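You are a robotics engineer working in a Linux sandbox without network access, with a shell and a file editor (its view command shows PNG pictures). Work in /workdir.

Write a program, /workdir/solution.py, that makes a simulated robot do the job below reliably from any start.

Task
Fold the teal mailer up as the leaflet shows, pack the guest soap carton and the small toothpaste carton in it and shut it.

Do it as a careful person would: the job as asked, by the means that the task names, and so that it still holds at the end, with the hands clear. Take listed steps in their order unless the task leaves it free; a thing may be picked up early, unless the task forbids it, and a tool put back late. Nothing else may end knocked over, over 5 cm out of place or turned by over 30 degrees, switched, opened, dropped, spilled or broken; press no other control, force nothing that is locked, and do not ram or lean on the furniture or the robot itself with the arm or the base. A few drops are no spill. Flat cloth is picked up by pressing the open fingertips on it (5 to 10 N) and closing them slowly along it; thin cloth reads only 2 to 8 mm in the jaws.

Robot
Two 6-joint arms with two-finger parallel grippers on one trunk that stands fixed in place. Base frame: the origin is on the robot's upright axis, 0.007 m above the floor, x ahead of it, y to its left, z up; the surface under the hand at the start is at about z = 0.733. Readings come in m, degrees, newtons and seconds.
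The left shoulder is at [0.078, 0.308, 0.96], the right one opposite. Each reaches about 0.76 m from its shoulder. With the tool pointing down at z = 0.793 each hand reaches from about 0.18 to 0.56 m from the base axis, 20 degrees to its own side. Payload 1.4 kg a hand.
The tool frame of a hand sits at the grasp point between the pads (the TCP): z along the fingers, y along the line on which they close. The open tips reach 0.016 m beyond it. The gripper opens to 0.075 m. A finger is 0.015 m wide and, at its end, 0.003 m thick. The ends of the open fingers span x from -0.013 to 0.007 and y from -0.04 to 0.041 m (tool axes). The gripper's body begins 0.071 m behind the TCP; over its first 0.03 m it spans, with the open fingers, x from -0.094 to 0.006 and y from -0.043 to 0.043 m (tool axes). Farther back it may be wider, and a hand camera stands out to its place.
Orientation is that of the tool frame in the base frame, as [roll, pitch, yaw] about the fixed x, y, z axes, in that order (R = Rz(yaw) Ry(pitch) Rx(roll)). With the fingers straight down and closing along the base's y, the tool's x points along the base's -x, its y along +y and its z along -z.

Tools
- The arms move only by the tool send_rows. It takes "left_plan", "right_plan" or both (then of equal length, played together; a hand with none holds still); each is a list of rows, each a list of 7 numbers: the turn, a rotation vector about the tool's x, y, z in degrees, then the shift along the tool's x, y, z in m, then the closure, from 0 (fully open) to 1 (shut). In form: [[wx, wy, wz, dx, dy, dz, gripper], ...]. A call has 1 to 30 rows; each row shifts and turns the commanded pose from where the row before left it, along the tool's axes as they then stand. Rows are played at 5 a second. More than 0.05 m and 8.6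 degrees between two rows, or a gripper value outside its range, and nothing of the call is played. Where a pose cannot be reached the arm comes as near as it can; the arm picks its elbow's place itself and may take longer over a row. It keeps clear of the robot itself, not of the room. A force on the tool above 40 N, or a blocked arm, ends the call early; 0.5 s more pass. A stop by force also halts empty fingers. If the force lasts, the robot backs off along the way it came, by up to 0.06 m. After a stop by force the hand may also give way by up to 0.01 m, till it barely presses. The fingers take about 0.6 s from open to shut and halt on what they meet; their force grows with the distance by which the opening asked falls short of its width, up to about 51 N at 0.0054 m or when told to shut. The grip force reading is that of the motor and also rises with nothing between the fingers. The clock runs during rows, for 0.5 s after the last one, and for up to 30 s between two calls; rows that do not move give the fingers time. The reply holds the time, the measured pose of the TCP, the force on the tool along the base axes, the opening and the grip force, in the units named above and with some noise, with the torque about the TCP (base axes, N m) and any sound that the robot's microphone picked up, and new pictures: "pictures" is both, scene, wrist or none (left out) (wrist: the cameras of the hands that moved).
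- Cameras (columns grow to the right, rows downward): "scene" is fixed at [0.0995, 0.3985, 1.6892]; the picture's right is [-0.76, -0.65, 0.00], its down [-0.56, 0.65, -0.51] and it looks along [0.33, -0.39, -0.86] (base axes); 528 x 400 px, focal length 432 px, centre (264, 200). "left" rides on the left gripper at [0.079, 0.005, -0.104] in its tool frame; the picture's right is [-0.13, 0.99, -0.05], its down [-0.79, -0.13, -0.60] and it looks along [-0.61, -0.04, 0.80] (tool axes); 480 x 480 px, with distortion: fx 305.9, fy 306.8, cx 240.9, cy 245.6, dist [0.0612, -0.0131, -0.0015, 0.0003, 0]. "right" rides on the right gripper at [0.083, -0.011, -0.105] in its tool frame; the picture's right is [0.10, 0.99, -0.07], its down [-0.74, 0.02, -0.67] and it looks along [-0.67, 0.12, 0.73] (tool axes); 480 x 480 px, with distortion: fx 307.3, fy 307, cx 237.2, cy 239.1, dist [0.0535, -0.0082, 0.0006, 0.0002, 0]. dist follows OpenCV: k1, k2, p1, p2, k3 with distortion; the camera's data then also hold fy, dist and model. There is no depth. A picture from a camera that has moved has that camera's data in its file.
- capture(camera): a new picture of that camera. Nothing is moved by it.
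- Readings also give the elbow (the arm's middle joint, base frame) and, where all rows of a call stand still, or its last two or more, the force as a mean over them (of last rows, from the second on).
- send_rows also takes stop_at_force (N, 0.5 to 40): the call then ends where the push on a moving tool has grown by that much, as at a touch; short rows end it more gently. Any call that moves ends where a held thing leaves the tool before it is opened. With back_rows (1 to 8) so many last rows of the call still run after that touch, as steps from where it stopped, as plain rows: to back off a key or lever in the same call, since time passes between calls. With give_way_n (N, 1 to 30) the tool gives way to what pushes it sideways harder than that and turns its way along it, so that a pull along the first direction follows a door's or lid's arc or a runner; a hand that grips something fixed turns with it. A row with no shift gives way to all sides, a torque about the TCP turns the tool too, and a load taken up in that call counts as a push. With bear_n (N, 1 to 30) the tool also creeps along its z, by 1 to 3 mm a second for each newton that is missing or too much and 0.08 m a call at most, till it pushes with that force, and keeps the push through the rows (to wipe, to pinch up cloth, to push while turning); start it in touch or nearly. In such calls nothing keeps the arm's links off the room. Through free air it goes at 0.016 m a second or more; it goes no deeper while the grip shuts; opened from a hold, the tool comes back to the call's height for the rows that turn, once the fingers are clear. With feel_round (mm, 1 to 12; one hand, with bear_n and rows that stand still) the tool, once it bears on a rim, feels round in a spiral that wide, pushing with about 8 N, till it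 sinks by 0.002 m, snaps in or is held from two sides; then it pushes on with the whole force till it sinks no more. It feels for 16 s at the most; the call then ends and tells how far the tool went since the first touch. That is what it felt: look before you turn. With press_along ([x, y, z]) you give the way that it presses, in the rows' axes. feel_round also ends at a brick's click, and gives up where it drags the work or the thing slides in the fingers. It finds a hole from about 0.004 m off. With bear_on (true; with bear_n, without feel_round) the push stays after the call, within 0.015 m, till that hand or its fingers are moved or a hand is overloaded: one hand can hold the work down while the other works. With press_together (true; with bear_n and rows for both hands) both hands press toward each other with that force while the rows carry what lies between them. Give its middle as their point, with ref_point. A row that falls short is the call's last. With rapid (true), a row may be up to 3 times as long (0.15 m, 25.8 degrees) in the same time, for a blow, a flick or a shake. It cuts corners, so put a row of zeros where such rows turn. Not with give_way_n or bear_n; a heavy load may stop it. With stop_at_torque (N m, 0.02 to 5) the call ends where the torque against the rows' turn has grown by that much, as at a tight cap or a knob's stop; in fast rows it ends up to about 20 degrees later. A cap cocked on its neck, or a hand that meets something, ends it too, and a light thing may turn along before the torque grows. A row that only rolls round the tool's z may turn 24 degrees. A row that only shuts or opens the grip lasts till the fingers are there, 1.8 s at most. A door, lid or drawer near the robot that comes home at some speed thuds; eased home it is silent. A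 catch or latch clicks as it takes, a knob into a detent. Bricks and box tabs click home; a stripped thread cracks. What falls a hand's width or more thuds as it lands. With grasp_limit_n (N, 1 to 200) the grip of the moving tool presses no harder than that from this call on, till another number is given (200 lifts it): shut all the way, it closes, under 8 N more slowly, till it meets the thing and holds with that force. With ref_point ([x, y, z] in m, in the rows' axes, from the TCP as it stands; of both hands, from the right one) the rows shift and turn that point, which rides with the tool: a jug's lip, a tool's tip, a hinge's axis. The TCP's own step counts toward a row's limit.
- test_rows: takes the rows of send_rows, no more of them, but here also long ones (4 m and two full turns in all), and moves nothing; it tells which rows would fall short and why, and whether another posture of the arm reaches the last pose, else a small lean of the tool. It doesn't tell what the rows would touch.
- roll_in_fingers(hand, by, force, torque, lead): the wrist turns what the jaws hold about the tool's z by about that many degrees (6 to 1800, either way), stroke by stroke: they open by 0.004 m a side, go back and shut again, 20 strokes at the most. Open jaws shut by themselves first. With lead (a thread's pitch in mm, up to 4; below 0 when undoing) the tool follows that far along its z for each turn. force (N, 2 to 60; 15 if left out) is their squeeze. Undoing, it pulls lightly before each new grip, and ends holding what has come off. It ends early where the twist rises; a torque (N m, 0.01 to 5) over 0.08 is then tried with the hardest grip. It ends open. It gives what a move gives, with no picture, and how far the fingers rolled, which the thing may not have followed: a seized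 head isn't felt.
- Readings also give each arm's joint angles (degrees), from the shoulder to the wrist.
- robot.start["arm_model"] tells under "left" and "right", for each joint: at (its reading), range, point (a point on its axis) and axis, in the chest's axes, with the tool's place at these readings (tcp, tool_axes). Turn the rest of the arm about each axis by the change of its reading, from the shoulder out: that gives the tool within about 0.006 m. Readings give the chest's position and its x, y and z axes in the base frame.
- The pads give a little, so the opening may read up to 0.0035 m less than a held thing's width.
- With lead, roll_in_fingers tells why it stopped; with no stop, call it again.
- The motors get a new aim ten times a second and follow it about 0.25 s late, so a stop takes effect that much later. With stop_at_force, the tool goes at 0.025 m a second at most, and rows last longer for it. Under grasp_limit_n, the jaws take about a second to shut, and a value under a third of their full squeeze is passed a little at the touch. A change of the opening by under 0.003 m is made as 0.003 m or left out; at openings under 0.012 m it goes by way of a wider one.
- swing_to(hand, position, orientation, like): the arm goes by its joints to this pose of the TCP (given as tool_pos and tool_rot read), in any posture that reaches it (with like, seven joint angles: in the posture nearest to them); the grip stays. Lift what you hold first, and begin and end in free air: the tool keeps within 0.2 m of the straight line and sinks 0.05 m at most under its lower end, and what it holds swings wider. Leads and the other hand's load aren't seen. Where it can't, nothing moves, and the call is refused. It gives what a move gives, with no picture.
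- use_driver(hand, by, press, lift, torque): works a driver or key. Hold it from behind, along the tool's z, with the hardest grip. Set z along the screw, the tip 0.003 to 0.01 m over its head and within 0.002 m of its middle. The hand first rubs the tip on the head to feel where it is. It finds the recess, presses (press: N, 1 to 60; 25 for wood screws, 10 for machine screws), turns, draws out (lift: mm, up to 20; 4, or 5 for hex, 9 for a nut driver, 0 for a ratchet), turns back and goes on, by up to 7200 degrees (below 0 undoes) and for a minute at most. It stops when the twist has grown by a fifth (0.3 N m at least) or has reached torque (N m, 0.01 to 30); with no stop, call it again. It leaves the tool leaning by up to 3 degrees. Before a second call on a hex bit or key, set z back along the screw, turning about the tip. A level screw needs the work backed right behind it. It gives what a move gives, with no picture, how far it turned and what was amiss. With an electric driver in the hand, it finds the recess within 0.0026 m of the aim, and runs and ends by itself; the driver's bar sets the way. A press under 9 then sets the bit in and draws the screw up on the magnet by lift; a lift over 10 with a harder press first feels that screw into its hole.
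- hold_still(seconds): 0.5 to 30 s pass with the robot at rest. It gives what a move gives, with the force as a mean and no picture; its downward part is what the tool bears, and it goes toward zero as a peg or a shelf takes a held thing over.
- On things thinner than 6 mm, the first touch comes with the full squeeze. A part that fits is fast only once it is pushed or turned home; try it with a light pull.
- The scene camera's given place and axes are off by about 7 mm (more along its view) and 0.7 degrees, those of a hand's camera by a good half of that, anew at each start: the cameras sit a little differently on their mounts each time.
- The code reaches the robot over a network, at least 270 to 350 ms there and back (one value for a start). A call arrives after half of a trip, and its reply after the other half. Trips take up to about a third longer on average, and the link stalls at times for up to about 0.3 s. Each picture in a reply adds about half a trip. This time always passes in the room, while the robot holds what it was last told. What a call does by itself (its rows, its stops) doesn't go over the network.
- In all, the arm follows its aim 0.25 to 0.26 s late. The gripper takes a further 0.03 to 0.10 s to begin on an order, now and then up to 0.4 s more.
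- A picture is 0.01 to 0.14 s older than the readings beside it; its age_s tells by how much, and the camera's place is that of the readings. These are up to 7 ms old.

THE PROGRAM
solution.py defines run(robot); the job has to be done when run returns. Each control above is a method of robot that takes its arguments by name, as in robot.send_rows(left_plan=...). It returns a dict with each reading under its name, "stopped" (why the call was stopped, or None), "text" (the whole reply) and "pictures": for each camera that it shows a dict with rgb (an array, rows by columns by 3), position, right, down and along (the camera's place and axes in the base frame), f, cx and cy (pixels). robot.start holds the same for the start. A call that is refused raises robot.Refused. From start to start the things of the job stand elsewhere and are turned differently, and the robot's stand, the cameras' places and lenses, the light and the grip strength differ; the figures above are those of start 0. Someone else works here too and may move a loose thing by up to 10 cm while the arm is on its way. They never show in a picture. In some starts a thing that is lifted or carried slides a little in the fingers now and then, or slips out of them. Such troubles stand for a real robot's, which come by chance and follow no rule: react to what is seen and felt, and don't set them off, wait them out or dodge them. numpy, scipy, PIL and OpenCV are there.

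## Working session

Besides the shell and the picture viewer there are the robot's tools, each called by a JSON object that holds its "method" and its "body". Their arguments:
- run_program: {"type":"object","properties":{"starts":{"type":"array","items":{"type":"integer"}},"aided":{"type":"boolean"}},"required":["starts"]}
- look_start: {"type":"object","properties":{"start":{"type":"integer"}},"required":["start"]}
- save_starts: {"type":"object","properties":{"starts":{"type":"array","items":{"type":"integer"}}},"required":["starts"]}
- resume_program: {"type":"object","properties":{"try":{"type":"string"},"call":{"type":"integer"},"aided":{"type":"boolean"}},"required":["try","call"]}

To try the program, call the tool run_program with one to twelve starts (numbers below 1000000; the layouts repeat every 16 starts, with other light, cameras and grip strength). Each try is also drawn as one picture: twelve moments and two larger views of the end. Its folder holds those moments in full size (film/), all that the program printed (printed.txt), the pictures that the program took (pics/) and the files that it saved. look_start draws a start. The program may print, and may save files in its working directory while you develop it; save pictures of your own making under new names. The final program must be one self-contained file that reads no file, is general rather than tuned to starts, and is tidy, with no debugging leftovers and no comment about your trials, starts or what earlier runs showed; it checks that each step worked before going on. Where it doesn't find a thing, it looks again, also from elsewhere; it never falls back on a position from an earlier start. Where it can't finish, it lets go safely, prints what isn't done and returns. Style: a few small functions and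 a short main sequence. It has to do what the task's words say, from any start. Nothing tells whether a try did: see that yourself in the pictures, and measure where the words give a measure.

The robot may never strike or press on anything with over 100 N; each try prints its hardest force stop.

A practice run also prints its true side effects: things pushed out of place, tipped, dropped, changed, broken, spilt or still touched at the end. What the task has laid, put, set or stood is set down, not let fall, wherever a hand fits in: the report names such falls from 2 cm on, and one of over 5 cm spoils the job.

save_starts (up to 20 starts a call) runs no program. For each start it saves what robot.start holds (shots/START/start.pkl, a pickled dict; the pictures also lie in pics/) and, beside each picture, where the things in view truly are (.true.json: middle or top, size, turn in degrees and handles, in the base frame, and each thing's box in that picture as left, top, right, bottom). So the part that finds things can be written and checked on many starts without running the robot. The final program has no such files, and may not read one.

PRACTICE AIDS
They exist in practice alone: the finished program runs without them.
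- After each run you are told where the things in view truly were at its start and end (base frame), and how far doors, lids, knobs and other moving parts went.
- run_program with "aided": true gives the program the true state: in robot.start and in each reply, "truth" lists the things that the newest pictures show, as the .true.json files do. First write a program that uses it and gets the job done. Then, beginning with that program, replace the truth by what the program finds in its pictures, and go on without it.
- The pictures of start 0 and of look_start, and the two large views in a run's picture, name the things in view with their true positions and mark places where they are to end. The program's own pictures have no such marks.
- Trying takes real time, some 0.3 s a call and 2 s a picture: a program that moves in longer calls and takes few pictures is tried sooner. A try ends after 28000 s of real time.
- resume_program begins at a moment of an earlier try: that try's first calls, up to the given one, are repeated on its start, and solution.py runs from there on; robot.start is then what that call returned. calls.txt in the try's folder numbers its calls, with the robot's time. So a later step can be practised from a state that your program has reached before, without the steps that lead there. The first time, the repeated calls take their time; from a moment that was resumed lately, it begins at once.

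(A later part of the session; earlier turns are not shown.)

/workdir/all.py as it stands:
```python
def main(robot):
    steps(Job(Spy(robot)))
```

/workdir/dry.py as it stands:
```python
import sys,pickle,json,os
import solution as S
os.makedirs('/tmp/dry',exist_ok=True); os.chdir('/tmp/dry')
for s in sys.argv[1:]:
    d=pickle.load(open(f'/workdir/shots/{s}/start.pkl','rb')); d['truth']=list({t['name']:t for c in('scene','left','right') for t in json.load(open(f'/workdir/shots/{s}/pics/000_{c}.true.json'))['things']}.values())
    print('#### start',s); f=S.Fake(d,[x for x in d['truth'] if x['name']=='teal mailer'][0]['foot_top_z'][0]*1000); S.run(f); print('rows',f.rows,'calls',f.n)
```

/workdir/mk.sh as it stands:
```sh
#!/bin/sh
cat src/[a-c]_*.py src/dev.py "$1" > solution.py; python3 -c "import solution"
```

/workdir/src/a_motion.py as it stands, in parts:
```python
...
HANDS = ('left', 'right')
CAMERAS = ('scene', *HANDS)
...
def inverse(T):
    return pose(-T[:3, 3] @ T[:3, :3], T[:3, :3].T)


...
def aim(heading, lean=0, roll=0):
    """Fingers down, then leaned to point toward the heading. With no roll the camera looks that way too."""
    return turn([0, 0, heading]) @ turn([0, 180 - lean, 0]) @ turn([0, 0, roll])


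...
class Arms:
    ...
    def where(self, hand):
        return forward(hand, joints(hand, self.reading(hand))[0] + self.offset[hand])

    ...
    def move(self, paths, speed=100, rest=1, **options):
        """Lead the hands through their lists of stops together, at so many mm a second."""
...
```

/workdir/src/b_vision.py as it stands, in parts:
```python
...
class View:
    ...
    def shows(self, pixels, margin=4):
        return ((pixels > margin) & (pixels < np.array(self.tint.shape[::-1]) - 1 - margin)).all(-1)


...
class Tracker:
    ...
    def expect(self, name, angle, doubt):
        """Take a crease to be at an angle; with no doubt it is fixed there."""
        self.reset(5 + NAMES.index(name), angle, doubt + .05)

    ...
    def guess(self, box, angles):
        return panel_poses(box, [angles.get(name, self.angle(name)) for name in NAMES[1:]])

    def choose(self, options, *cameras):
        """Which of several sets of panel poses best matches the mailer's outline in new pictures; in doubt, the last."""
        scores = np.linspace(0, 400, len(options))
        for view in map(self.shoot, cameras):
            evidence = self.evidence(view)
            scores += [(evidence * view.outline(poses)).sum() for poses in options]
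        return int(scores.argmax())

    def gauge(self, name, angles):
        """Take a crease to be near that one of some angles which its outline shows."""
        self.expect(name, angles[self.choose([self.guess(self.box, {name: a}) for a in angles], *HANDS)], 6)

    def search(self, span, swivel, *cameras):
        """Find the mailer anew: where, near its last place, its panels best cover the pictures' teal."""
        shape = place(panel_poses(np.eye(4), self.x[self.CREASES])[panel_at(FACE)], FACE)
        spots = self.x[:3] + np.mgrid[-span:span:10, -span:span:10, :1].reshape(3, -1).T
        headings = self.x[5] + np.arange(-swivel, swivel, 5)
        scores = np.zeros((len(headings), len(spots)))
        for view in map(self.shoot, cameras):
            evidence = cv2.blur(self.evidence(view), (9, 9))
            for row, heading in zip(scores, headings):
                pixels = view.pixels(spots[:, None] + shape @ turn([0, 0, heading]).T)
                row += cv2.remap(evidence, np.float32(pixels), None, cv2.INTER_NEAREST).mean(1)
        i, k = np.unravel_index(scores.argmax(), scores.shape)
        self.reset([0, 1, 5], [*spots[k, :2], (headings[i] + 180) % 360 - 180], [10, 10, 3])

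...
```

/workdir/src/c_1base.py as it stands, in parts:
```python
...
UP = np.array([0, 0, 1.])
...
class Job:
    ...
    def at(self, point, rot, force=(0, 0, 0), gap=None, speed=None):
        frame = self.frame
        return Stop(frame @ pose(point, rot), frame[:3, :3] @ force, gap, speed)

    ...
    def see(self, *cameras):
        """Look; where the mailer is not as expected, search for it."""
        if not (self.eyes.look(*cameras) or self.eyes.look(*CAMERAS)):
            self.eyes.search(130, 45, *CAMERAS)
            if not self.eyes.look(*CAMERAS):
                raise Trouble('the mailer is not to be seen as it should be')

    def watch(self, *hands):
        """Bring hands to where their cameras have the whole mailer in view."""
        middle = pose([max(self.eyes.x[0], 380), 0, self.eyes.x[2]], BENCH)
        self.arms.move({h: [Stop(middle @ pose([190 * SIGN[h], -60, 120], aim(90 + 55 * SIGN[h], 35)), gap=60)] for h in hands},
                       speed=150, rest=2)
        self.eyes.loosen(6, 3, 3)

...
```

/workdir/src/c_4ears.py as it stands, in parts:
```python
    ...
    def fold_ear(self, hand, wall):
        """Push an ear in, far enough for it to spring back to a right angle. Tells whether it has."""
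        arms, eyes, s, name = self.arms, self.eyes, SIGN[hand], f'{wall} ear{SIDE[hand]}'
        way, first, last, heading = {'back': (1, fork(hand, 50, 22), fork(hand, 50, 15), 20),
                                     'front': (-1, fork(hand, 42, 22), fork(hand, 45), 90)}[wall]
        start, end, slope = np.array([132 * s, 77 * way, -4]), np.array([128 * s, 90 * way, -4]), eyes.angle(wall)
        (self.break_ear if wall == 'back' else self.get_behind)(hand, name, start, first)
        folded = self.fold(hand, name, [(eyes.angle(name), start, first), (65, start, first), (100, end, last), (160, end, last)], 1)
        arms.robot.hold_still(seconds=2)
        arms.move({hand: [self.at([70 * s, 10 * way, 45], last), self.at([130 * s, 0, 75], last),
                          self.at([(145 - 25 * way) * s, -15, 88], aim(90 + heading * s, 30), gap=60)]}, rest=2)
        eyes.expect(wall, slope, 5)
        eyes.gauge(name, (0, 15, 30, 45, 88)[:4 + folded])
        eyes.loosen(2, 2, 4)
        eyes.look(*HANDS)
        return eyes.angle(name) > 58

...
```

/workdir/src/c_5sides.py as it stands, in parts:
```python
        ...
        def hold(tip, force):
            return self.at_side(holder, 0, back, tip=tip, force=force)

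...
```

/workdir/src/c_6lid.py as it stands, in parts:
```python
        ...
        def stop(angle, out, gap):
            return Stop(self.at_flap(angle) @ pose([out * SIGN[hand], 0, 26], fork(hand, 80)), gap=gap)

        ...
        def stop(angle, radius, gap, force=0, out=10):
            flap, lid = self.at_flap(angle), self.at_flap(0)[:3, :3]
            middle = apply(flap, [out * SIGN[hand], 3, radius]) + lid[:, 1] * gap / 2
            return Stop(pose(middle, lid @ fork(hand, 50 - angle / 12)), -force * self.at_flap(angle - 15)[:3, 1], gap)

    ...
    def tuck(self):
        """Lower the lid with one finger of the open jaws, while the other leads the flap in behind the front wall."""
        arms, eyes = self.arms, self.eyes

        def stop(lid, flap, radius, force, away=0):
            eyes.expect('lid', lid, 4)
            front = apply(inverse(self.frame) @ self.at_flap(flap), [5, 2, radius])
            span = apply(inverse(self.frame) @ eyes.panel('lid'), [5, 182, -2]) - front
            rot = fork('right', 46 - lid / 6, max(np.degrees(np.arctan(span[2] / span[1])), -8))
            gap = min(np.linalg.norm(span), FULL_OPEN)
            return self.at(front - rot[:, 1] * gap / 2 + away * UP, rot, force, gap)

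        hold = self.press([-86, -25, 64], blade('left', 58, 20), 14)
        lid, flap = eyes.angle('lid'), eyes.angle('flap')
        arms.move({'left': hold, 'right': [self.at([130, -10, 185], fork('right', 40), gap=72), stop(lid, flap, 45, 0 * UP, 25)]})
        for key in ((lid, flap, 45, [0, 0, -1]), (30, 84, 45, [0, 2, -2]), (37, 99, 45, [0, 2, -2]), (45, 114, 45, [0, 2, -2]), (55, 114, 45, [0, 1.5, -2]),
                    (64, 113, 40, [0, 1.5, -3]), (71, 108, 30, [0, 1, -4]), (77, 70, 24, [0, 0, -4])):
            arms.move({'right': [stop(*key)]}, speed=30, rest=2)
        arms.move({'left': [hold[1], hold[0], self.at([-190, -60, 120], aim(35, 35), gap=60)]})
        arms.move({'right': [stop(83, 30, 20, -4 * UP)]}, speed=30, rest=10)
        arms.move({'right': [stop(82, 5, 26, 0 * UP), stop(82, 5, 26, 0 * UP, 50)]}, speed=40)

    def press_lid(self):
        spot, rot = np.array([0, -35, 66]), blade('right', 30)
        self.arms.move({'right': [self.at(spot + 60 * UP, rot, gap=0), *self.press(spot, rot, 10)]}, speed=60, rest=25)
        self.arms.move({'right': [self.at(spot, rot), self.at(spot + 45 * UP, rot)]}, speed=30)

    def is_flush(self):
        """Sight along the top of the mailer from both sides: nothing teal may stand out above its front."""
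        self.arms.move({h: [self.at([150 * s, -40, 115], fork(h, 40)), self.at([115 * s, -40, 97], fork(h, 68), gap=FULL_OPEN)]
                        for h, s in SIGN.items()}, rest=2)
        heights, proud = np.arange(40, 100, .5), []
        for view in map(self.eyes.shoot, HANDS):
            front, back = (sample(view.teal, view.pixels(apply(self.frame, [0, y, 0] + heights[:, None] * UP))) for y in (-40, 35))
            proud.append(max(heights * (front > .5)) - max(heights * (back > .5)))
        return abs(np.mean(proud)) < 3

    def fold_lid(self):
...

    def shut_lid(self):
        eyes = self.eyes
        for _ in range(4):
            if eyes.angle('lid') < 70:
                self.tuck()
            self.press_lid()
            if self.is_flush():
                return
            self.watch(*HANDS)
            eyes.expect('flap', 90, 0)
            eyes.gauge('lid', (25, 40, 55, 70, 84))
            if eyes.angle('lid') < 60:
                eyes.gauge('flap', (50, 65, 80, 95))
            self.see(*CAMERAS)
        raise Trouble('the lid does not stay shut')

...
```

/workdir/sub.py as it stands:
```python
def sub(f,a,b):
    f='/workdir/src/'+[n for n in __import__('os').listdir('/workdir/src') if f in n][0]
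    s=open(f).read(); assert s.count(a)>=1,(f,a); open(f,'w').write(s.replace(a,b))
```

```bash
cd /workdir && python3 - <<'E'
from sub import sub
import re
p='src/b_vision.py'; s=open(p).read()
old=s[s.index("    def gauge(self, name, angles):"):s.index("    def search(self")]
s=s.replace(old,'''    def gauge(self, angles):
        """Take creases to be near those of their listed angles which the outline shows."""
        options = [dict(zip(angles, values)) for values in zip(*angles.values())]
        for name, angle in options[self.choose([self.guess(self.box, option) for option in options], *HANDS)].items():
            self.expect(name, angle, 6)

''')
open(p,'w').write(s)
sub('4ears',"eyes.gauge(name, (0, 15, 30, 45, 88)[:4 + folded])","eyes.gauge({name: (0, 15, 30, 45, 88)[:4 + folded]})")
sub('6lid',"""        arms.move({'left': [hold[1], hold[0], self.at([-190, -60, 120], aim(35, 35), gap=60)]})
        arms.move({'right': [stop(83, 30, 20, -4 * UP)]}, speed=30, rest=10)
        arms.move({'right': [stop(82, 5, 26, 0 * UP), stop(82, 5, 26, 0 * UP, 50)]}, speed=40)
""","""        down = (inverse(self.frame) @ arms.where('right'))[2, 3] < 88
        if not down:
            arms.move({'right': [stop(lid, flap, 45, 0 * UP, 25)]}, speed=40)
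        arms.move({'left': [hold[1], hold[0], self.at([-190, -60, 120], aim(35, 35), gap=60)]})
        if down:
            arms.move({'right': [stop(83, 30, 20, -4 * UP)]}, speed=30, rest=10)
            arms.move({'right': [stop(82, 5, 26, 0 * UP), stop(82, 5, 26, 0 * UP, 50)]}, speed=40)
        return down
""")
sub('6lid','''        """Lower the lid with one finger of the open jaws, while the other leads the flap in behind the front wall."""''',
'''        """Lower the lid with one finger, while the other leads the flap in behind the front wall. Tells whether it is down."""''')
sub('6lid',"""            proud.append(max(heights * (front > .5)) - max(heights * (back > .5)))
        return abs(np.mean(proud)) < 3
""","""            proud.append(max(heights * (front > .5)) - max(55, *(heights * (back > .5))))
        return abs(np.mean(proud)) < 3
""")
sub('6lid',"""            if eyes.angle('lid') < 70:
                self.tuck()
            self.press_lid()
            if self.is_flush():
                return
            self.watch(*HANDS)
            eyes.expect('flap', 90, 0)
            eyes.gauge('lid', (25, 40, 55, 70, 84))
            if eyes.angle('lid') < 60:
                eyes.gauge('flap', (50, 65, 80, 95))
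            self.see(*CAMERAS)
""","""            if self.eyes.angle('lid') > 70 or self.tuck():
                self.press_lid()
                if self.is_flush():
                    return
            self.watch(*HANDS)
            self.eyes.gauge({'lid': (25, 40, 55, 70, 84), 'flap': (74, 74, 74, 110, 96)})
            self.see(*CAMERAS)
""")
sub('6lid',"""    def shut_lid(self):
        eyes = self.eyes
""","""    def shut_lid(self):
""")
E
./mk.sh all.py && python3 dry.py 12 2>&1 | grep -v "^==" | cut -c1-200 | tail -4
```

```text
  !! call 282 fold_wing l body/wing-  -1 @1
  !! call 283 fold_wing l fing/wing-  -2 @0; l fing/lid  -2 @0
  !! call 297 tuck r fing/flap  -4 @5
rows 2608 calls 312
```

{"method": "run_program", "body": {"starts": [32,34,35,36,37,38,42,44,45,46], "aided": true}}

```text
start 32: the program ran to its end; ended at 1206 s after 537 calls; force stops 0; side effects: none; picture: runs/083_start32/film.png
truly, at the start (base frame, m): teal mailer middle [0.444, -0.121, 0.735], turned -132.0 degrees; guest soap carton middle [0.484, 0.201, 0.742], turned -151.0 degrees; small toothpaste carton middle [0.358, -0.4, 0.743], turned -116.0 degrees; teal mailer right inner wall middle [0.316, -0.266, 0.735], turned to 0.0 degrees (shut 90.0, open 0.0); teal mailer right wall top middle [0.338, -0.241, 0.735], turned to 0.0 degrees (shut 90.0, open 0.0); teal mailer right outer wall middle [0.362, -0.214, 0.735], turned to -0.0 degrees (shut 90.0, open 0.0); teal mailer right front ear middle [0.303, -0.149, 0.735], turned to -0.0 degrees (shut 90.0, open 0.0); teal mailer right back ear middle [0.433, -0.264, 0.735], turned to 0.0 degrees (shut 90.0, open 0.0); teal mailer front wall middle [0.379, -0.063, 0.735], turned to 0.0 degrees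 (shut 90.0, open 0.0); teal mailer right lid wing middle [0.506, -0.316, 0.735], turned to 0.0 degrees (shut 90.0, open 0.0); teal mailer back wall middle [0.51, -0.179, 0.735], turned to -0.0 degrees (shut 90.0, open 0.0); teal mailer lid middle [0.575, -0.237, 0.735], turned to -0.0 degrees (shut 90.0, open 0.0); teal mailer left front ear middle [0.456, 0.023, 0.735], turned to -0.0 degrees (shut 90.0, open 0.0); teal mailer left outer wall middle [0.527, -0.027, 0.735], turned to -0.0 degrees (shut 90.0, open 0.0); teal mailer left back ear middle [0.586, -0.092, 0.735], turned to 0.0 degrees (shut 90.0, open 0.0); teal mailer tuck flap middle [0.637, -0.291, 0.735], turned to -0.0 degrees (shut 90.0, open 0.0)
truly, at the end (base frame, m): teal mailer middle [0.401, -0.012, 0.735], turned -122.0 degrees; teal mailer right wall top middle [0.353, -0.088, 0.798], turned to 83.8 degrees (shut 90.0, open 0.0); teal mailer right outer wall middle [0.351, -0.091, 0.767], turned to 89.6 degrees (shut 90.0, open 0.0); teal mailer right inner wall middle [0.355, -0.085, 0.768], turned to 95.5 degrees (shut 90.0, open 0.0); teal mailer right lid wing middle [0.36, -0.077, 0.775], turned to 102.9 degrees (shut 90.0, open 0.0); teal mailer left front ear middle [0.423, 0.081, 0.765], turned to 89.5 degrees (shut 90.0, open 0.0); teal mailer left lid wing middle [0.456, 0.074, 0.808], turned to -25.8 degrees (shut 90.0, open 0.0); teal mailer left wall top middle [0.449, 0.064, 0.798], turned to 95.3 degrees (shut 90.0, open 0.0); teal mailer lid middle [0.402, -0.013, 0.798], turned to 89.1 degrees (shut 90.0, open 0.0); teal mailer back wall middle [0.448, -0.042, 0.767], turned to 90.8 degrees (shut 90.0, open 0.0); teal mailer left outer wall middle [0.451, 0.067, 0.767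], turned to 89.5 degrees (shut 90.0, open 0.0); teal mailer tuck flap middle [0.356, 0.017, 0.77], turned to 90.5 degrees (shut 90.0, open 0.0); teal mailer front wall middle [0.353, 0.018, 0.766], turned to 89.5 degrees (shut 90.0, open 0.0)
truly, parts that move: teal mailer right inner wall turns from 90 (shut) to 0 (open) degrees: 0 at the start, 0 to 106.9 on the way, 95.5 at the end; teal mailer right wall top turns from 90 (shut) to 0 (open) degrees: 0 at the start, 0 to 98.2 on the way, 83.8 at the end; teal mailer right outer wall turns from 90 (shut) to 0 (open) degrees: -0 at the start, -0 to 90.4 on the way, 89.6 at the end; teal mailer right front ear turns from 90 (shut) to 0 (open) degrees: -0 at the start, -23.3 to 164.2 on the way, 89.5 at the end; teal mailer right back ear turns from 90 (shut) to 0 (open) degrees: 0 at the start, -3.5 to 153.7 on the way, 89.5 at the end; teal mailer front wall turns from 90 (shut) to 0 (open) degrees: 0 at the start, 0 to 146.4 on the way, 89.5 at the end; teal mailer right lid wing turns from 90 (shut) to 0 (open) degrees: 0 at the start, -1 to 172 on the way, 102.9 at the end; teal mailer back wall turns from 90 (shut) to 0 (open) degrees: -0 at the start, -0 to 143.5 on the way, 90.8 at the end
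EXC Trouble('the lid does not stay shut') [('steps', 1639), ('shut_lid', 1353)]

start 34: the program ran to its end; ended at 119 s after 53 calls; force stops 1, the hardest at 40 N; side effects: guest soap is still touched; picture: runs/083_start34/film.png
truly, at the start (base frame, m): teal mailer middle [0.47, -0.225, 0.75], turned -137.0 degrees; guest soap carton middle [0.525, 0.029, 0.758], turned 96.0 degrees; teal mailer inside top [0.473, -0.227, 0.751], turned -137.0 degrees; small toothpaste carton middle [0.374, -0.641, 0.759], turned -125.0 degrees; teal mailer right inner wall middle [0.329, -0.358, 0.75], turned to 0.0 degrees (shut 90.0, open 0.0); teal mailer right wall top middle [0.354, -0.334, 0.75], turned to 0.0 degrees (shut 90.0, open 0.0); teal mailer right back ear middle [0.446, -0.366, 0.75], turned to 0.0 degrees (shut 90.0, open 0.0); teal mailer right outer wall middle [0.379, -0.31, 0.75], turned to -0.0 degrees (shut 90.0, open 0.0); teal mailer right lid wing middle [0.514, -0.424, 0.75], turned to 0.0 degrees (shut 90.0, open 0.0)
truly, at the end (base frame, m): teal mailer middle [0.47, -0.225, 0.75], turned -137.0 degrees; guest soap carton middle [0.6, 0.077, 0.764], turned 99.0 degrees; teal mailer inside top [0.473, -0.227, 0.751], turned -137.0 degrees; small toothpaste carton middle [0.374, -0.641, 0.759], turned -125.0 degrees; teal mailer left inner wall middle [0.611, -0.091, 0.75], turned to 0.0 degrees (shut 90.0, open 0.0); teal mailer left front ear middle [0.494, -0.083, 0.75], turned to -0.0 degrees (shut 90.0, open 0.0); teal mailer left wall top middle [0.586, -0.115, 0.75], turned to 0.0 degrees (shut 90.0, open 0.0); teal mailer right inner wall middle [0.329, -0.358, 0.75], turned to 0.0 degrees (shut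 90.0, open 0.0); teal mailer right wall top middle [0.354, -0.334, 0.75], turned to 0.0 degrees (shut 90.0, open 0.0); teal mailer right outer wall middle [0.379, -0.31, 0.75], turned to -0.0 degrees (shut 90.0, open 0.0); teal mailer left outer wall middle [0.561, -0.139, 0.75], turned to -0.0 degrees (shut 90.0, open 0.0); teal mailer right back ear middle [0.446, -0.366, 0.75], turned to 0.0 degrees (shut 90.0, open 0.0); teal mailer right front ear middle [0.327, -0.241, 0.75], turned to -0.0 degrees (shut 90.0, open 0.0); teal mailer right lid wing middle [0.514, -0.424, 0.75], turned to 0.0 degrees (shut 90.0, open 0.0); teal mailer left back ear middle [0.613, -0.209, 0.75], turned to 0.0 degrees (shut 90.0, open 0.0); teal mailer back wall middle [0.531, -0.289, 0.75], turned to -0.0 degrees (shut 90.0, open 0.0)
truly, parts that move: teal mailer right inner wall turns from 90 (shut) to 0 (open) degrees: 0 at the start, 0 to 0 on the way, 0 at the end; teal mailer right wall top turns from 90 (shut) to 0 (open) degrees: 0 at the start, 0 to 0 on the way, 0 at the end; teal mailer right back ear turns from 90 (shut) to 0 (open) degrees: 0 at the start, 0 to 0 on the way, 0 at the end; teal mailer right outer wall turns from 90 (shut) to 0 (open) degrees: -0 at the start, -0 to -0 on the way, -0 at the end; teal mailer right lid wing turns from 90 (shut) to 0 (open) degrees: 0 at the start, 0 to 0 on the way, 0 at the end; teal mailer right front ear turns from 90 (shut) to 0 (open) degrees: -0 at the start, -0 to -0 on the way, -0 at the end; teal mailer back wall turns from 90 (shut) to 0 (open) degrees: -0 at the start, -0 to -0 on the way, -0 at the end; teal mailer front wall turns from 90 (shut) to 0 (open) degrees: 0 at the start, 0 to 0 on the way, 0 at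 the end
EXC Trouble('a move ended early: stopped in row 3 (left hand): the force on the tool passed its limit at 40 N (the readings are from after the stop); the commanded pose is now the measured one') [('steps', 1639), ('make_room', 892), ('set_down', 864), ('_dev_move', 1577), ('move', 232), ('send', 215)]

start 35: the program ran to its end; ended at 1099 s after 506 calls; force stops 0; side effects: none; picture: runs/083_start35/film.png
truly, at the start (base frame, m): teal mailer middle [0.33, 0.089, 0.741], turned -35.0 degrees; guest soap carton middle [0.34, 0.378, 0.749], turned 134.0 degrees; teal mailer inside top [0.332, 0.092, 0.742], turned -35.0 degrees; small toothpaste carton middle [0.429, -0.298, 0.749], turned -176.0 degrees; teal mailer left back ear middle [0.285, 0.225, 0.741], turned to 0.0 degrees (shut 90.0, open 0.0); teal mailer left lid wing middle [0.343, 0.292, 0.741], turned to 0.0 degrees (shut 90.0, open 0.0); teal mailer left outer wall middle [0.227, 0.16, 0.741], turned to -0.0 degrees (shut 90.0, open 0.0); teal mailer back wall middle [0.38, 0.161, 0.741], turned to -0.0 degrees (shut 90.0, open 0.0); teal mailer lid middle [0.429, 0.232, 0.741], turned to -0.0 degrees (shut 90.0, open 0.0); teal mailer left wall top middle [0.199, 0.18, 0.741], turned to 0.0 degrees (shut 90.0, open 0.0); teal mailer left inner wall middle [0.171, 0.199, 0.741], turned to 0.0 degrees (shut 90.0, open 0.0); teal mailer tuck flap middle [0.477, 0.3, 0.741], turned to -0.0 degrees (shut 90.0, open 0.0); teal mailer left front ear middle [0.186, 0.083, 0.741], turned to -0.0 degrees (shut 90.0, open 0.0); teal mailer right lid wing middle [0.516, 0.172, 0.741], turned to 0.0 degrees (shut 90.0, open 0.0); teal mailer right back ear middle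 [0.474, 0.094, 0.741], turned to 0.0 degrees (shut 90.0, open 0.0); teal mailer front wall middle [0.28, 0.017, 0.741], turned to 0.0 degrees (shut 90.0, open 0.0)
truly, at the end (base frame, m): teal mailer middle [0.445, -0.019, 0.741], turned -98.0 degrees; teal mailer left lid wing middle [0.459, 0.083, 0.814], turned to -26.0 degrees (shut 90.0, open 0.0); teal mailer left wall top middle [0.457, 0.07, 0.804], turned to 95.1 degrees (shut 90.0, open 0.0); teal mailer right wall top middle [0.433, -0.109, 0.804], turned to 82.9 degrees (shut 90.0, open 0.0); teal mailer left outer wall middle [0.458, 0.073, 0.773], turned to 89.5 degrees (shut 90.0, open 0.0); teal mailer right outer wall middle [0.432, -0.112, 0.773], turned to 89.6 degrees (shut 90.0, open 0.0); teal mailer lid middle [0.446, -0.019, 0.804], turned to 89.1 degrees (shut 90.0, open 0.0); teal mailer front wall middle [0.389, -0.012, 0.772], turned to 89.6 degrees (shut 90.0, open 0.0); mailer leaflet middle [0.732, 0.118, 0.872], turned -83.0 degrees
truly, parts that move: teal mailer left back ear turns from 90 (shut) to 0 (open) degrees: 0 at the start, -16.7 to 154.7 on the way, 89.5 at the end; teal mailer left lid wing turns from 90 (shut) to 0 (open) degrees: 0 at the start, -28.5 to 78.6 on the way, -26 at the end; teal mailer left outer wall turns from 90 (shut) to 0 (open) degrees: -0 at the start, -0 to 90.4 on the way, 89.5 at the end; teal mailer back wall turns from 90 (shut) to 0 (open) degrees: -0 at the start, -0 to 143.7 on the way, 90.8 at the end; teal mailer lid turns from 90 (shut) to 0 (open) degrees: -0 at the start, -5.4 to 89.8 on the way, 89.1 at the end; teal mailer left wall top turns from 90 (shut) to 0 (open) degrees: 0 at the start, 0 to 98.9 on the way, 95.1 at the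 end; teal mailer left inner wall turns from 90 (shut) to 0 (open) degrees: 0 at the start, 0 to 108.6 on the way, 84.8 at the end; teal mailer tuck flap turns from 90 (shut) to 0 (open) degrees: -0 at the start, -1.8 to 133.2 on the way, 90.6 at the end

start 36: the program ran to its end; ended at 911 s after 434 calls; force stops 0; side effects: none; picture: runs/083_start36/film.png
truly, at the start (base frame, m): teal mailer middle [0.442, -0.177, 0.747], turned -98.0 degrees; guest soap carton middle [0.471, 0.2, 0.755], turned 47.0 degrees; teal mailer inside top [0.446, -0.178, 0.748], turned -98.0 degrees; small toothpaste carton middle [0.475, -0.546, 0.755], turned -32.0 degrees; teal mailer right inner wall middle [0.414, -0.369, 0.747], turned to 0.0 degrees (shut 90.0, open 0.0); teal mailer right front ear middle [0.34, -0.278, 0.747], turned to -0.0 degrees (shut 90.0, open 0.0); teal mailer right wall top middle [0.419, -0.335, 0.747], turned to 0.0 degrees (shut 90.0, open 0.0); teal mailer right outer wall middle [0.424, -0.301, 0.747], turned to -0.0 degrees (shut 90.0, open 0.0)
truly, at the end (base frame, m): teal mailer middle [0.407, 0.0, 0.747], turned -92.0 degrees; teal mailer left wall top middle [0.41, 0.09, 0.81], turned to 93.8 degrees (shut 90.0, open 0.0); teal mailer right wall top middle [0.404, -0.09, 0.81], turned to 83.6 degrees (shut 90.0, open 0.0); teal mailer left outer wall middle [0.41, 0.093, 0.779], turned to 89.6 degrees (shut 90.0, open 0.0); teal mailer right outer wall middle [0.404, -0.094, 0.779], turned to 89.6 degrees (shut 90.0, open 0.0); teal mailer right inner wall middle [0.404, -0.087, 0.78], turned to 95.7 degrees (shut 90.0, open 0.0); teal mailer lid middle [0.408, 0.0, 0.807], turned to 91.5 degrees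 (shut 90.0, open 0.0); teal mailer front wall middle [0.35, 0.002, 0.778], turned to 89.4 degrees (shut 90.0, open 0.0)
truly, parts that move: teal mailer right inner wall turns from 90 (shut) to 0 (open) degrees: 0 at the start, 0 to 106 on the way, 95.7 at the end; teal mailer right front ear turns from 90 (shut) to 0 (open) degrees: -0 at the start, -25.8 to 164.8 on the way, 89.5 at the end; teal mailer right wall top turns from 90 (shut) to 0 (open) degrees: 0 at the start, 0 to 98.5 on the way, 83.6 at the end; teal mailer right outer wall turns from 90 (shut) to 0 (open) degrees: -0 at the start, -0 to 90.4 on the way, 89.6 at the end; teal mailer right back ear turns from 90 (shut) to 0 (open) degrees: 0 at the start, -0.7 to 149.6 on the way, 89.5 at the end; teal mailer front wall turns from 90 (shut) to 0 (open) degrees: 0 at the start, 0 to 147.3 on the way, 89.4 at the end; teal mailer back wall turns from 90 (shut) to 0 (open) degrees: -0 at the start, -0 to 143.2 on the way, 90.9 at the end; teal mailer right lid wing turns from 90 (shut) to 0 (open) degrees: 0 at the start, -1.3 to 172 on the way, 103.2 at the end

start 37: the program ran to its end; ended at 693 s after 325 calls; force stops 0; side effects: gift box left front ear is still touched; gift box left back ear is still touched; picture: runs/083_start37/film.png
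truly, at the start (base frame, m): teal mailer middle [0.334, 0.016, 0.749], turned -96.0 degrees; guest soap carton middle [0.343, 0.321, 0.758], turned -84.0 degrees; teal mailer inside top [0.338, 0.016, 0.751], turned -96.0 degrees; small toothpaste carton middle [0.341, -0.29, 0.758], turned -168.0 degrees; teal mailer right outer wall middle [0.322, -0.108, 0.749], turned to -0.0 degrees (shut 90.0, open 0.0); teal mailer left outer wall middle [0.346, 0.141, 0.749], turned to -0.0 degrees (shut 90.0, open 0.0); teal mailer right wall top middle [0.319, -0.143, 0.749], turned to 0.0 degrees (shut 90.0, open 0.0); teal mailer left front ear middle [0.259, 0.139, 0.749], turned to -0.0 degrees (shut 90.0, open 0.0); teal mailer left wall top middle [0.35, 0.175, 0.749], turned to 0.0 degrees (shut 90.0, open 0.0); teal mailer right inner wall middle [0.316, -0.177, 0.749], turned to 0.0 degrees (shut 90.0, open 0.0); teal mailer right front ear middle [0.237, -0.09, 0.749], turned to -0.0 degrees (shut 90.0, open 0.0); teal mailer left inner wall middle [0.353, 0.21, 0.749], turned to 0.0 degrees (shut 90.0, open 0.0); teal mailer right back ear middle [0.41, -0.106, 0.749], turned to 0.0 degrees (shut 90.0, open 0.0); teal mailer left back ear middle [0.432, 0.122, 0.749], turned to 0.0 degrees (shut 90.0, open 0.0); teal mailer front wall middle [0.247, 0.025, 0.749], turned to 0.0 degrees (shut 90.0, open 0.0); teal mailer back wall middle [0.422, 0.008, 0.749], turned to -0.0 degrees (shut 90.0, open 0.0)
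truly, at the end (base frame, m): teal mailer middle [0.423, -0.01, 0.749], turned -92.0 degrees; guest soap carton middle [0.423, 0.4, 0.758], turned 89.0 degrees; teal mailer right outer wall middle [0.419, -0.104, 0.781], turned to 89.9 degrees (shut 90.0, open 0.0); teal mailer right inner wall middle [0.419, -0.097, 0.783], turned to 107.8 degrees (shut 90.0, open 0.0); teal mailer left back ear middle [0.461, 0.078, 0.782], turned to 89.7 degrees (shut 90.0, open 0.0); teal mailer right front ear middle [0.386, -0.099, 0.781], turned to 89.8 degrees (shut 90.0, open 0.0); teal mailer right wall top middle [0.419, -0.1, 0.813], turned to 71.2 degrees (shut 90.0, open 0.0); teal mailer left front ear middle [0.392, 0.079, 0.781], turned to 93.4 degrees (shut 90.0, open 0.0); teal mailer left outer wall middle [0.427, 0.114, 0.75], turned to 0.7 degrees (shut 90.0, open 0.0); teal mailer left wall top middle [0.428, 0.149, 0.75], turned to -0.0 degrees (shut 90.0, open 0.0); teal mailer left lid wing middle [0.488, 0.093, 0.867], turned to -0.1 degrees (shut 90.0, open 0.0); teal mailer back wall middle [0.483, -0.013, 0.781], turned to 82.5 degrees (shut 90.0, open 0.0); teal mailer front wall middle [0.364, -0.008, 0.78], turned to 86.3 degrees (shut 90.0, open 0.0); teal mailer left inner wall middle [0.429, 0.184, 0.75], turned to -0.0 degrees (shut 90.0, open 0.0); teal mailer right lid wing middle [0.481, -0.118, 0.867], turned to 0.1 degrees (shut 90.0, open 0.0); teal mailer lid middle [0.484, -0.013, 0.867], turned to 10.5 degrees (shut 90.0, open 0.0)
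truly, parts that move: teal mailer right outer wall turns from 90 (shut) to 0 (open) degrees: -0 at the start, -0 to 90.5 on the way, 89.9 at the end; teal mailer left outer wall turns from 90 (shut) to 0 (open) degrees: -0 at the start, -0 to 7 on the way, 0.7 at the end; teal mailer right wall top turns from 90 (shut) to 0 (open) degrees: 0 at the start, 0 to 88.3 on the way, 71.2 at the end; teal mailer left front ear turns from 90 (shut) to 0 (open) degrees: -0 at the start, -19.1 to 163.9 on the way, 93.4 at the end; teal mailer left wall top turns from 90 (shut) to 0 (open) degrees: 0 at the start, 0 to 0 on the way, -0 at the end; teal mailer right inner wall turns from 90 (shut) to 0 (open) degrees: 0 at the start, 0 to 111.4 on the way, 107.8 at the end; teal mailer right front ear turns from 90 (shut) to 0 (open) degrees: -0 at the start, -19.1 to 163.8 on the way, 89.8 at the end; teal mailer left inner wall turns from 90 (shut) to 0 (open) degrees: 0 at the start, 0 to 0 on the way, -0 at the end
EXC Trouble('the tabs of the right wall do not go into their slots') [('steps', 1639), ('fold_sides', 1222), ('fold_side', 1213), ('_dev_tabs', 1635), ('seat_tabs', 1203)]

start 38: the program ran to its end; ended at 987 s after 441 calls; force stops 0; side effects: none; picture: runs/083_start38/film.png
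truly, at the start (base frame, m): teal mailer middle [0.465, -0.096, 0.745], turned -54.0 degrees; guest soap carton middle [0.391, 0.38, 0.753], turned -115.0 degrees; teal mailer inside top [0.468, -0.094, 0.747], turned -54.0 degrees; small toothpaste carton middle [0.417, -0.317, 0.754], turned 51.0 degrees; teal mailer front wall middle [0.394, -0.147, 0.745], turned to 0.0 degrees (shut 90.0, open 0.0); teal mailer left front ear middle [0.328, -0.053, 0.745], turned to -0.0 degrees (shut 90.0, open 0.0); teal mailer left outer wall middle [0.392, 0.005, 0.745], turned to -0.0 degrees (shut 90.0, open 0.0); teal mailer right front ear middle [0.462, -0.24, 0.745], turned to -0.0 degrees (shut 90.0, open 0.0); teal mailer left wall top middle [0.372, 0.034, 0.745], turned to 0.0 degrees (shut 90.0, open 0.0); teal mailer left inner wall middle [0.352, 0.062, 0.745], turned to 0.0 degrees (shut 90.0, open 0.0); teal mailer right outer wall middle [0.538, -0.198, 0.745], turned to -0.0 degrees (shut 90.0, open 0.0); teal mailer back wall middle [0.537, -0.045, 0.745], turned to -0.0 degrees (shut 90.0, open 0.0); teal mailer left back ear middle [0.468, 0.048, 0.745], turned to 0.0 degrees (shut 90.0, open 0.0); teal mailer right wall top middle [0.558, -0.226, 0.745], turned to 0.0 degrees (shut 90.0, open 0.0); teal mailer right inner wall middle [0.578, -0.254, 0.745], turned to 0.0 degrees (shut 90.0, open 0.0); teal mailer right back ear middle [0.603, -0.139, 0.745], turned to 0.0 degrees (shut 90.0, open 0.0)
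truly, at the end (base frame, m): teal mailer middle [0.418, 0.0, 0.745], turned -89.0 degrees; teal mailer right wall top middle [0.42, -0.09, 0.809], turned to 83.0 degrees (shut 90.0, open 0.0); teal mailer left wall top middle [0.417, 0.091, 0.808], turned to 94.9 degrees (shut 90.0, open 0.0); teal mailer right outer wall middle [0.42, -0.093, 0.777], turned to 89.6 degrees (shut 90.0, open 0.0); teal mailer left outer wall middle [0.417, 0.094, 0.777], turned to 89.6 degrees (shut 90.0, open 0.0); teal mailer right inner wall middle [0.42, -0.086, 0.778], turned to 96.3 degrees (shut 90.0, open 0.0); teal mailer lid middle [0.419, 0.0, 0.806], turned to 91.3 degrees (shut 90.0, open 0.0); teal mailer front wall middle [0.361, 0.0, 0.777], turned to 89.3 degrees (shut 90.0, open 0.0); mailer leaflet middle [0.825, 0.079, 0.877], turned -82.0 degrees
truly, parts that move: teal mailer front wall turns from 90 (shut) to 0 (open) degrees: 0 at the start, 0 to 147.1 on the way, 89.3 at the end; teal mailer left front ear turns from 90 (shut) to 0 (open) degrees: -0 at the start, -25.1 to 161.3 on the way, 89.5 at the end; teal mailer left outer wall turns from 90 (shut) to 0 (open) degrees: -0 at the start, -0 to 90.4 on the way, 89.6 at the end; teal mailer right front ear turns from 90 (shut) to 0 (open) degrees: -0 at the start, -25.1 to 161.5 on the way, 89.5 at the end; teal mailer left wall top turns from 90 (shut) to 0 (open) degrees: 0 at the start, 0 to 98.6 on the way, 94.9 at the end; teal mailer left inner wall turns from 90 (shut) to 0 (open) degrees: 0 at the start, 0 to 107.4 on the way, 85.5 at the end; teal mailer right outer wall turns from 90 (shut) to 0 (open) degrees: -0 at the start, -0 to 90.4 on the way, 89.6 at the end; teal mailer back wall turns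 from 90 (shut) to 0 (open) degrees: -0 at the start, -0 to 142.7 on the way, 91.1 at the end

start 42: the program ran to its end; ended at 1110 s after 497 calls; force stops 0; side effects: none; picture: runs/083_start42/film.png
truly, at the start (base frame, m): teal mailer middle [0.388, -0.058, 0.732], turned -64.0 degrees; guest soap carton middle [0.424, 0.211, 0.74], turned 70.0 degrees; teal mailer inside top [0.392, -0.057, 0.733], turned -64.0 degrees; small toothpaste carton middle [0.383, -0.399, 0.741], turned -125.0 degrees; teal mailer left wall top middle [0.318, 0.085, 0.732], turned to 0.0 degrees (shut 90.0, open 0.0); teal mailer right front ear middle [0.361, -0.2, 0.732], turned to -0.0 degrees (shut 90.0, open 0.0); teal mailer left outer wall middle [0.333, 0.054, 0.732], turned to -0.0 degrees (shut 90.0, open 0.0); teal mailer left inner wall middle [0.303, 0.116, 0.732], turned to 0.0 degrees (shut 90.0, open 0.0); teal mailer left back ear middle [0.416, 0.083, 0.732], turned to 0.0 degrees (shut 90.0, open 0.0); teal mailer left front ear middle [0.26, 0.007, 0.732], turned to -0.0 degrees (shut 90.0, open 0.0); teal mailer front wall middle [0.309, -0.097, 0.732], turned to 0.0 degrees (shut 90.0, open 0.0); teal mailer right outer wall middle [0.443, -0.171, 0.732], turned to -0.0 degrees (shut 90.0, open 0.0); teal mailer right wall top middle [0.458, -0.202, 0.732], turned to 0.0 degrees (shut 90.0, open 0.0); teal mailer right inner wall middle [0.473, -0.233, 0.732], turned to 0.0 degrees (shut 90.0, open 0.0); teal mailer back wall middle [0.467, -0.02, 0.732], turned to -0.0 degrees (shut 90.0, open 0.0); teal mailer left lid wing middle [0.499, 0.113, 0.732], turned to 0.0 degrees (shut 90.0, open 0.0)
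truly, at the end (base frame, m): teal mailer middle [0.391, 0.007, 0.732], turned -121.0 degrees; teal mailer right wall top middle [0.345, -0.07, 0.795], turned to 84.5 degrees (shut 90.0, open 0.0); teal mailer right outer wall middle [0.344, -0.073, 0.763], turned to 89.6 degrees (shut 90.0, open 0.0); teal mailer left front ear middle [0.41, 0.101, 0.762], turned to 89.5 degrees (shut 90.0, open 0.0); teal mailer left lid wing middle [0.444, 0.095, 0.805], turned to -25.9 degrees (shut 90.0, open 0.0); teal mailer right inner wall middle [0.347, -0.067, 0.764], turned to 94.9 degrees (shut 90.0, open 0.0); teal mailer right lid wing middle [0.352, -0.059, 0.772], turned to 102.9 degrees (shut 90.0, open 0.0); teal mailer left wall top middle [0.437, 0.085, 0.794], turned to 95.2 degrees (shut 90.0, open 0.0); teal mailer left outer wall middle [0.439, 0.088, 0.763], turned to 89.5 degrees (shut 90.0, open 0.0); teal mailer tuck flap middle [0.345, 0.035, 0.767], turned to 90.6 degrees (shut 90.0, open 0.0); teal mailer front wall middle [0.342, 0.036, 0.763], turned to 89.5 degrees (shut 90.0, open 0.0); teal mailer lid middle [0.392, 0.007, 0.795], turned to 89.1 degrees (shut 90.0, open 0.0); teal mailer back wall middle [0.439, -0.021, 0.763], turned to 90.8 degrees (shut 90.0, open 0.0); mailer leaflet middle [0.773, -0.124, 0.863], turned -94.0 degrees
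truly, parts that move: teal mailer left wall top turns from 90 (shut) to 0 (open) degrees: 0 at the start, 0 to 99.3 on the way, 95.2 at the end; teal mailer right front ear turns from 90 (shut) to 0 (open) degrees: -0 at the start, -20.9 to 164.6 on the way, 89.5 at the end; teal mailer left outer wall turns from 90 (shut) to 0 (open) degrees: -0 at the start, -0 to 90.4 on the way, 89.5 at the end; teal mailer left inner wall turns from 90 (shut) to 0 (open) degrees: 0 at the start, 0 to 104.9 on the way, 84.4 at the end; teal mailer left back ear turns from 90 (shut) to 0 (open) degrees: 0 at the start, -14.4 to 150 on the way, 89.5 at the end; teal mailer left front ear turns from 90 (shut) to 0 (open) degrees: -0 at the start, -20.9 to 163.7 on the way, 89.5 at the end; teal mailer front wall turns from 90 (shut) to 0 (open) degrees: 0 at the start, 0 to 145.5 on the way, 89.5 at the end; teal mailer right outer wall turns from 90 (shut) to 0 (open) degrees: -0 at the start, -0 to 90.4 on the way, 89.6 at the end
EXC Trouble('the lid does not stay shut') [('steps', 1639), ('shut_lid', 1353)]

start 44: the program ran to its end; ended at 965 s after 454 calls; force stops 0; side effects: none; picture: runs/083_start44/film.png
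truly, at the start (base frame, m): teal mailer middle [0.437, -0.099, 0.737], turned -102.0 degrees; guest soap carton middle [0.53, 0.239, 0.745], turned 87.0 degrees; teal mailer inside top [0.441, -0.099, 0.738], turned -102.0 degrees; small toothpaste carton middle [0.558, -0.36, 0.745], turned -51.0 degrees; teal mailer right inner wall middle [0.397, -0.289, 0.737], turned to 0.0 degrees (shut 90.0, open 0.0); teal mailer right wall top middle [0.404, -0.255, 0.737], turned to 0.0 degrees (shut 90.0, open 0.0); teal mailer right front ear middle [0.328, -0.193, 0.737], turned to -0.0 degrees (shut 90.0, open 0.0); teal mailer right outer wall middle [0.411, -0.221, 0.737], turned to -0.0 degrees (shut 90.0, open 0.0); teal mailer left inner wall middle [0.477, 0.091, 0.737], turned to 0.0 degrees (shut 90.0, open 0.0)
truly, at the end (base frame, m): teal mailer middle [0.422, -0.017, 0.737], turned -89.0 degrees; teal mailer right wall top middle [0.424, -0.107, 0.8], turned to 82.9 degrees (shut 90.0, open 0.0); teal mailer left wall top middle [0.42, 0.073, 0.801], turned to 81.4 degrees (shut 90.0, open 0.0); teal mailer right outer wall middle [0.424, -0.11, 0.769], turned to 89.6 degrees (shut 90.0, open 0.0); teal mailer left outer wall middle [0.42, 0.077, 0.769], turned to 89.6 degrees (shut 90.0, open 0.0); teal mailer right inner wall middle [0.423, -0.103, 0.77], turned to 96.4 degrees (shut 90.0, open 0.0); teal mailer left inner wall middle [0.42, 0.07, 0.77], turned to 97.9 degrees (shut 90.0, open 0.0); teal mailer lid middle [0.422, -0.017, 0.798], turned to 91.2 degrees (shut 90.0, open 0.0); teal mailer front wall middle [0.365, -0.018, 0.768], turned to 89.2 degrees (shut 90.0, open 0.0)
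truly, parts that move: teal mailer right inner wall turns from 90 (shut) to 0 (open) degrees: 0 at the start, 0 to 110.3 on the way, 96.4 at the end; teal mailer right wall top turns from 90 (shut) to 0 (open) degrees: 0 at the start, 0 to 97.8 on the way, 82.9 at the end; teal mailer right front ear turns from 90 (shut) to 0 (open) degrees: -0 at the start, -10.4 to 164.5 on the way, 89.5 at the end; teal mailer right outer wall turns from 90 (shut) to 0 (open) degrees: -0 at the start, -0 to 90.4 on the way, 89.6 at the end; teal mailer left inner wall turns from 90 (shut) to 0 (open) degrees: 0 at the start, 0 to 111.4 on the way, 97.9 at the end; teal mailer right back ear turns from 90 (shut) to 0 (open) degrees: 0 at the start, -20.1 to 151.9 on the way, 89.5 at the end; teal mailer right lid wing turns from 90 (shut) to 0 (open) degrees: 0 at the start, -1.4 to 172 on the way, 103.1 at the end; teal mailer front wall turns from 90 (shut) to 0 (open) degrees: 0 at the start, 0 to 141.4 on the way, 89.2 at the end

start 45: the program ran to its end; ended at 1051 s after 475 calls; force stops 0; side effects: none; picture: runs/083_start45/film.png
truly, at the start (base frame, m): teal mailer middle [0.405, -0.054, 0.738], turned -95.0 degrees; guest soap carton middle [0.573, 0.145, 0.746], turned 154.0 degrees; teal mailer inside top [0.409, -0.055, 0.74], turned -95.0 degrees; small toothpaste carton middle [0.376, -0.484, 0.746], turned -82.0 degrees; teal mailer left inner wall middle [0.423, 0.139, 0.738], turned to 0.0 degrees (shut 90.0, open 0.0); teal mailer right inner wall middle [0.387, -0.248, 0.738], turned to 0.0 degrees (shut 90.0, open 0.0); teal mailer left wall top middle [0.42, 0.105, 0.738], turned to 0.0 degrees (shut 90.0, open 0.0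); teal mailer right wall top middle [0.39, -0.214, 0.738], turned to 0.0 degrees (shut 90.0, open 0.0); teal mailer left outer wall middle [0.416, 0.07, 0.738], turned to -0.0 degrees (shut 90.0, open 0.0); teal mailer left front ear middle [0.329, 0.068, 0.738], turned to -0.0 degrees (shut 90.0, open 0.0)
truly, at the end (base frame, m): teal mailer middle [0.398, -0.009, 0.739], turned -107.0 degrees; teal mailer left lid wing middle [0.427, 0.089, 0.812], turned to -26.0 degrees (shut 90.0, open 0.0); teal mailer left wall top middle [0.424, 0.077, 0.801], turned to 95.1 degrees (shut 90.0, open 0.0); teal mailer right wall top middle [0.372, -0.096, 0.802], turned to 83.7 degrees (shut 90.0, open 0.0); teal mailer left outer wall middle [0.425, 0.08, 0.77], turned to 89.5 degrees (shut 90.0, open 0.0); teal mailer right outer wall middle [0.371, -0.099, 0.77], turned to 89.6 degrees (shut 90.0, open 0.0); teal mailer right inner wall middle [0.373, -0.092, 0.771], turned to 95.6 degrees (shut 90.0, open 0.0); teal mailer lid middle [0.398, -0.009, 0.802], turned to 88.9 degrees (shut 90.0, open 0.0); teal mailer front wall middle [0.343, 0.007, 0.77], turned to 89.3 degrees (shut 90.0, open 0.0)
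truly, parts that move: teal mailer left inner wall turns from 90 (shut) to 0 (open) degrees: 0 at the start, 0 to 105.6 on the way, 84.4 at the end; teal mailer right inner wall turns from 90 (shut) to 0 (open) degrees: 0 at the start, 0 to 106.1 on the way, 95.6 at the end; teal mailer left wall top turns from 90 (shut) to 0 (open) degrees: 0 at the start, 0 to 98.6 on the way, 95.1 at the end; teal mailer right wall top turns from 90 (shut) to 0 (open) degrees: 0 at the start, 0 to 98.5 on the way, 83.7 at the end; teal mailer left outer wall turns from 90 (shut) to 0 (open) degrees: -0 at the start, -0 to 90.4 on the way, 89.5 at the end; teal mailer left front ear turns from 90 (shut) to 0 (open) degrees: -0 at the start, -27.8 to 163.8 on the way, 89.5 at the end; teal mailer right outer wall turns from 90 (shut) to 0 (open) degrees: -0 at the start, -0 to 90.4 on the way, 89.6 at the end; teal mailer right front ear turns from 90 (shut) to 0 (open) degrees: -0 at the start, -27.8 to 163.6 on the way, 89.5 at the end

start 46: the program ran to its end; ended at 1145 s after 527 calls; force stops 0; side effects: none; picture: runs/083_start46/film.png
truly, at the start (base frame, m): teal mailer middle [0.328, -0.065, 0.746], turned -102.0 degrees; guest soap carton middle [0.439, 0.204, 0.754], turned -42.0 degrees; teal mailer inside top [0.332, -0.066, 0.748], turned -102.0 degrees; small toothpaste carton middle [0.293, -0.365, 0.754], turned 135.0 degrees; teal mailer left front ear middle [0.267, 0.066, 0.746], turned to -0.0 degrees (shut 90.0, open 0.0); teal mailer front wall middle [0.242, -0.047, 0.746], turned to 0.0 degrees (shut 90.0, open 0.0); teal mailer left outer wall middle [0.354, 0.058, 0.746], turned to -0.0 degrees (shut 90.0, open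 0.0); teal mailer left wall top middle [0.361, 0.092, 0.746], turned to 0.0 degrees (shut 90.0, open 0.0); teal mailer left inner wall middle [0.368, 0.125, 0.746], turned to 0.0 degrees (shut 90.0, open 0.0); teal mailer left back ear middle [0.436, 0.03, 0.746], turned to 0.0 degrees (shut 90.0, open 0.0); teal mailer right outer wall middle [0.302, -0.187, 0.746], turned to -0.0 degrees (shut 90.0, open 0.0); teal mailer right wall top middle [0.295, -0.221, 0.746], turned to 0.0 degrees (shut 90.0, open 0.0); teal mailer back wall middle [0.414, -0.083, 0.746], turned to -0.0 degrees (shut 90.0, open 0.0); teal mailer right front ear middle [0.219, -0.159, 0.746], turned to -0.0 degrees (shut 90.0, open 0.0); teal mailer right inner wall middle [0.287, -0.255, 0.746], turned to 0.0 degrees (shut 90.0, open 0.0); teal mailer right back ear middle [0.389, -0.195, 0.746], turned to 0.0 degrees (shut 90.0, open 0.0)
truly, at the end (base frame, m): teal mailer middle [0.416, 0.0, 0.746], turned -119.0 degrees; teal mailer right wall top middle [0.373, -0.079, 0.81], turned to 82.8 degrees (shut 90.0, open 0.0); teal mailer right outer wall middle [0.371, -0.082, 0.778], turned to 89.6 degrees (shut 90.0, open 0.0); teal mailer right inner wall middle [0.375, -0.076, 0.779], turned to 96.5 degrees (shut 90.0, open 0.0); teal mailer right lid wing middle [0.379, -0.068, 0.786], turned to 102.9 degrees (shut 90.0, open 0.0); teal mailer left front ear middle [0.432, 0.094, 0.777], turned to 89.5 degrees (shut 90.0, open 0.0); teal mailer left lid wing middle [0.466, 0.09, 0.819], turned to -26.0 degrees (shut 90.0, open 0.0); teal mailer left wall top middle [0.46, 0.079, 0.809], turned to 95.2 degrees (shut 90.0, open 0.0); teal mailer left outer wall middle [0.461, 0.082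, 0.778], turned to 89.5 degrees (shut 90.0, open 0.0); teal mailer tuck flap middle [0.369, 0.026, 0.781], turned to 90.6 degrees (shut 90.0, open 0.0); teal mailer front wall middle [0.366, 0.027, 0.777], turned to 89.4 degrees (shut 90.0, open 0.0); teal mailer lid middle [0.417, -0.001, 0.809], turned to 89.1 degrees (shut 90.0, open 0.0); teal mailer back wall middle [0.465, -0.027, 0.778], turned to 90.9 degrees (shut 90.0, open 0.0); mailer leaflet middle [0.732, -0.12, 0.877], turned -104.0 degrees
truly, parts that move: teal mailer left front ear turns from 90 (shut) to 0 (open) degrees: -0 at the start, -26.4 to 161.6 on the way, 89.5 at the end; teal mailer front wall turns from 90 (shut) to 0 (open) degrees: 0 at the start, 0 to 147.5 on the way, 89.4 at the end; teal mailer left outer wall turns from 90 (shut) to 0 (open) degrees: -0 at the start, -0 to 90.4 on the way, 89.5 at the end; teal mailer left wall top turns from 90 (shut) to 0 (open) degrees: 0 at the start, 0 to 99.5 on the way, 95.2 at the end; teal mailer left inner wall turns from 90 (shut) to 0 (open) degrees: 0 at the start, 0 to 106.7 on the way, 84.5 at the end; teal mailer left back ear turns from 90 (shut) to 0 (open) degrees: 0 at the start, -17.9 to 157.7 on the way, 89.5 at the end; teal mailer right outer wall turns from 90 (shut) to 0 (open) degrees: -0 at the start, -0 to 90.4 on the way, 89.6 at the end; teal mailer right wall top turns from 90 (shut) to 0 (open) degrees: 0 at the start, 0 to 98.5 on the way, 82.8 at the end
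EXC Trouble('the lid does not stay shut') [('steps', 1639), ('shut_lid', 1353)]
```

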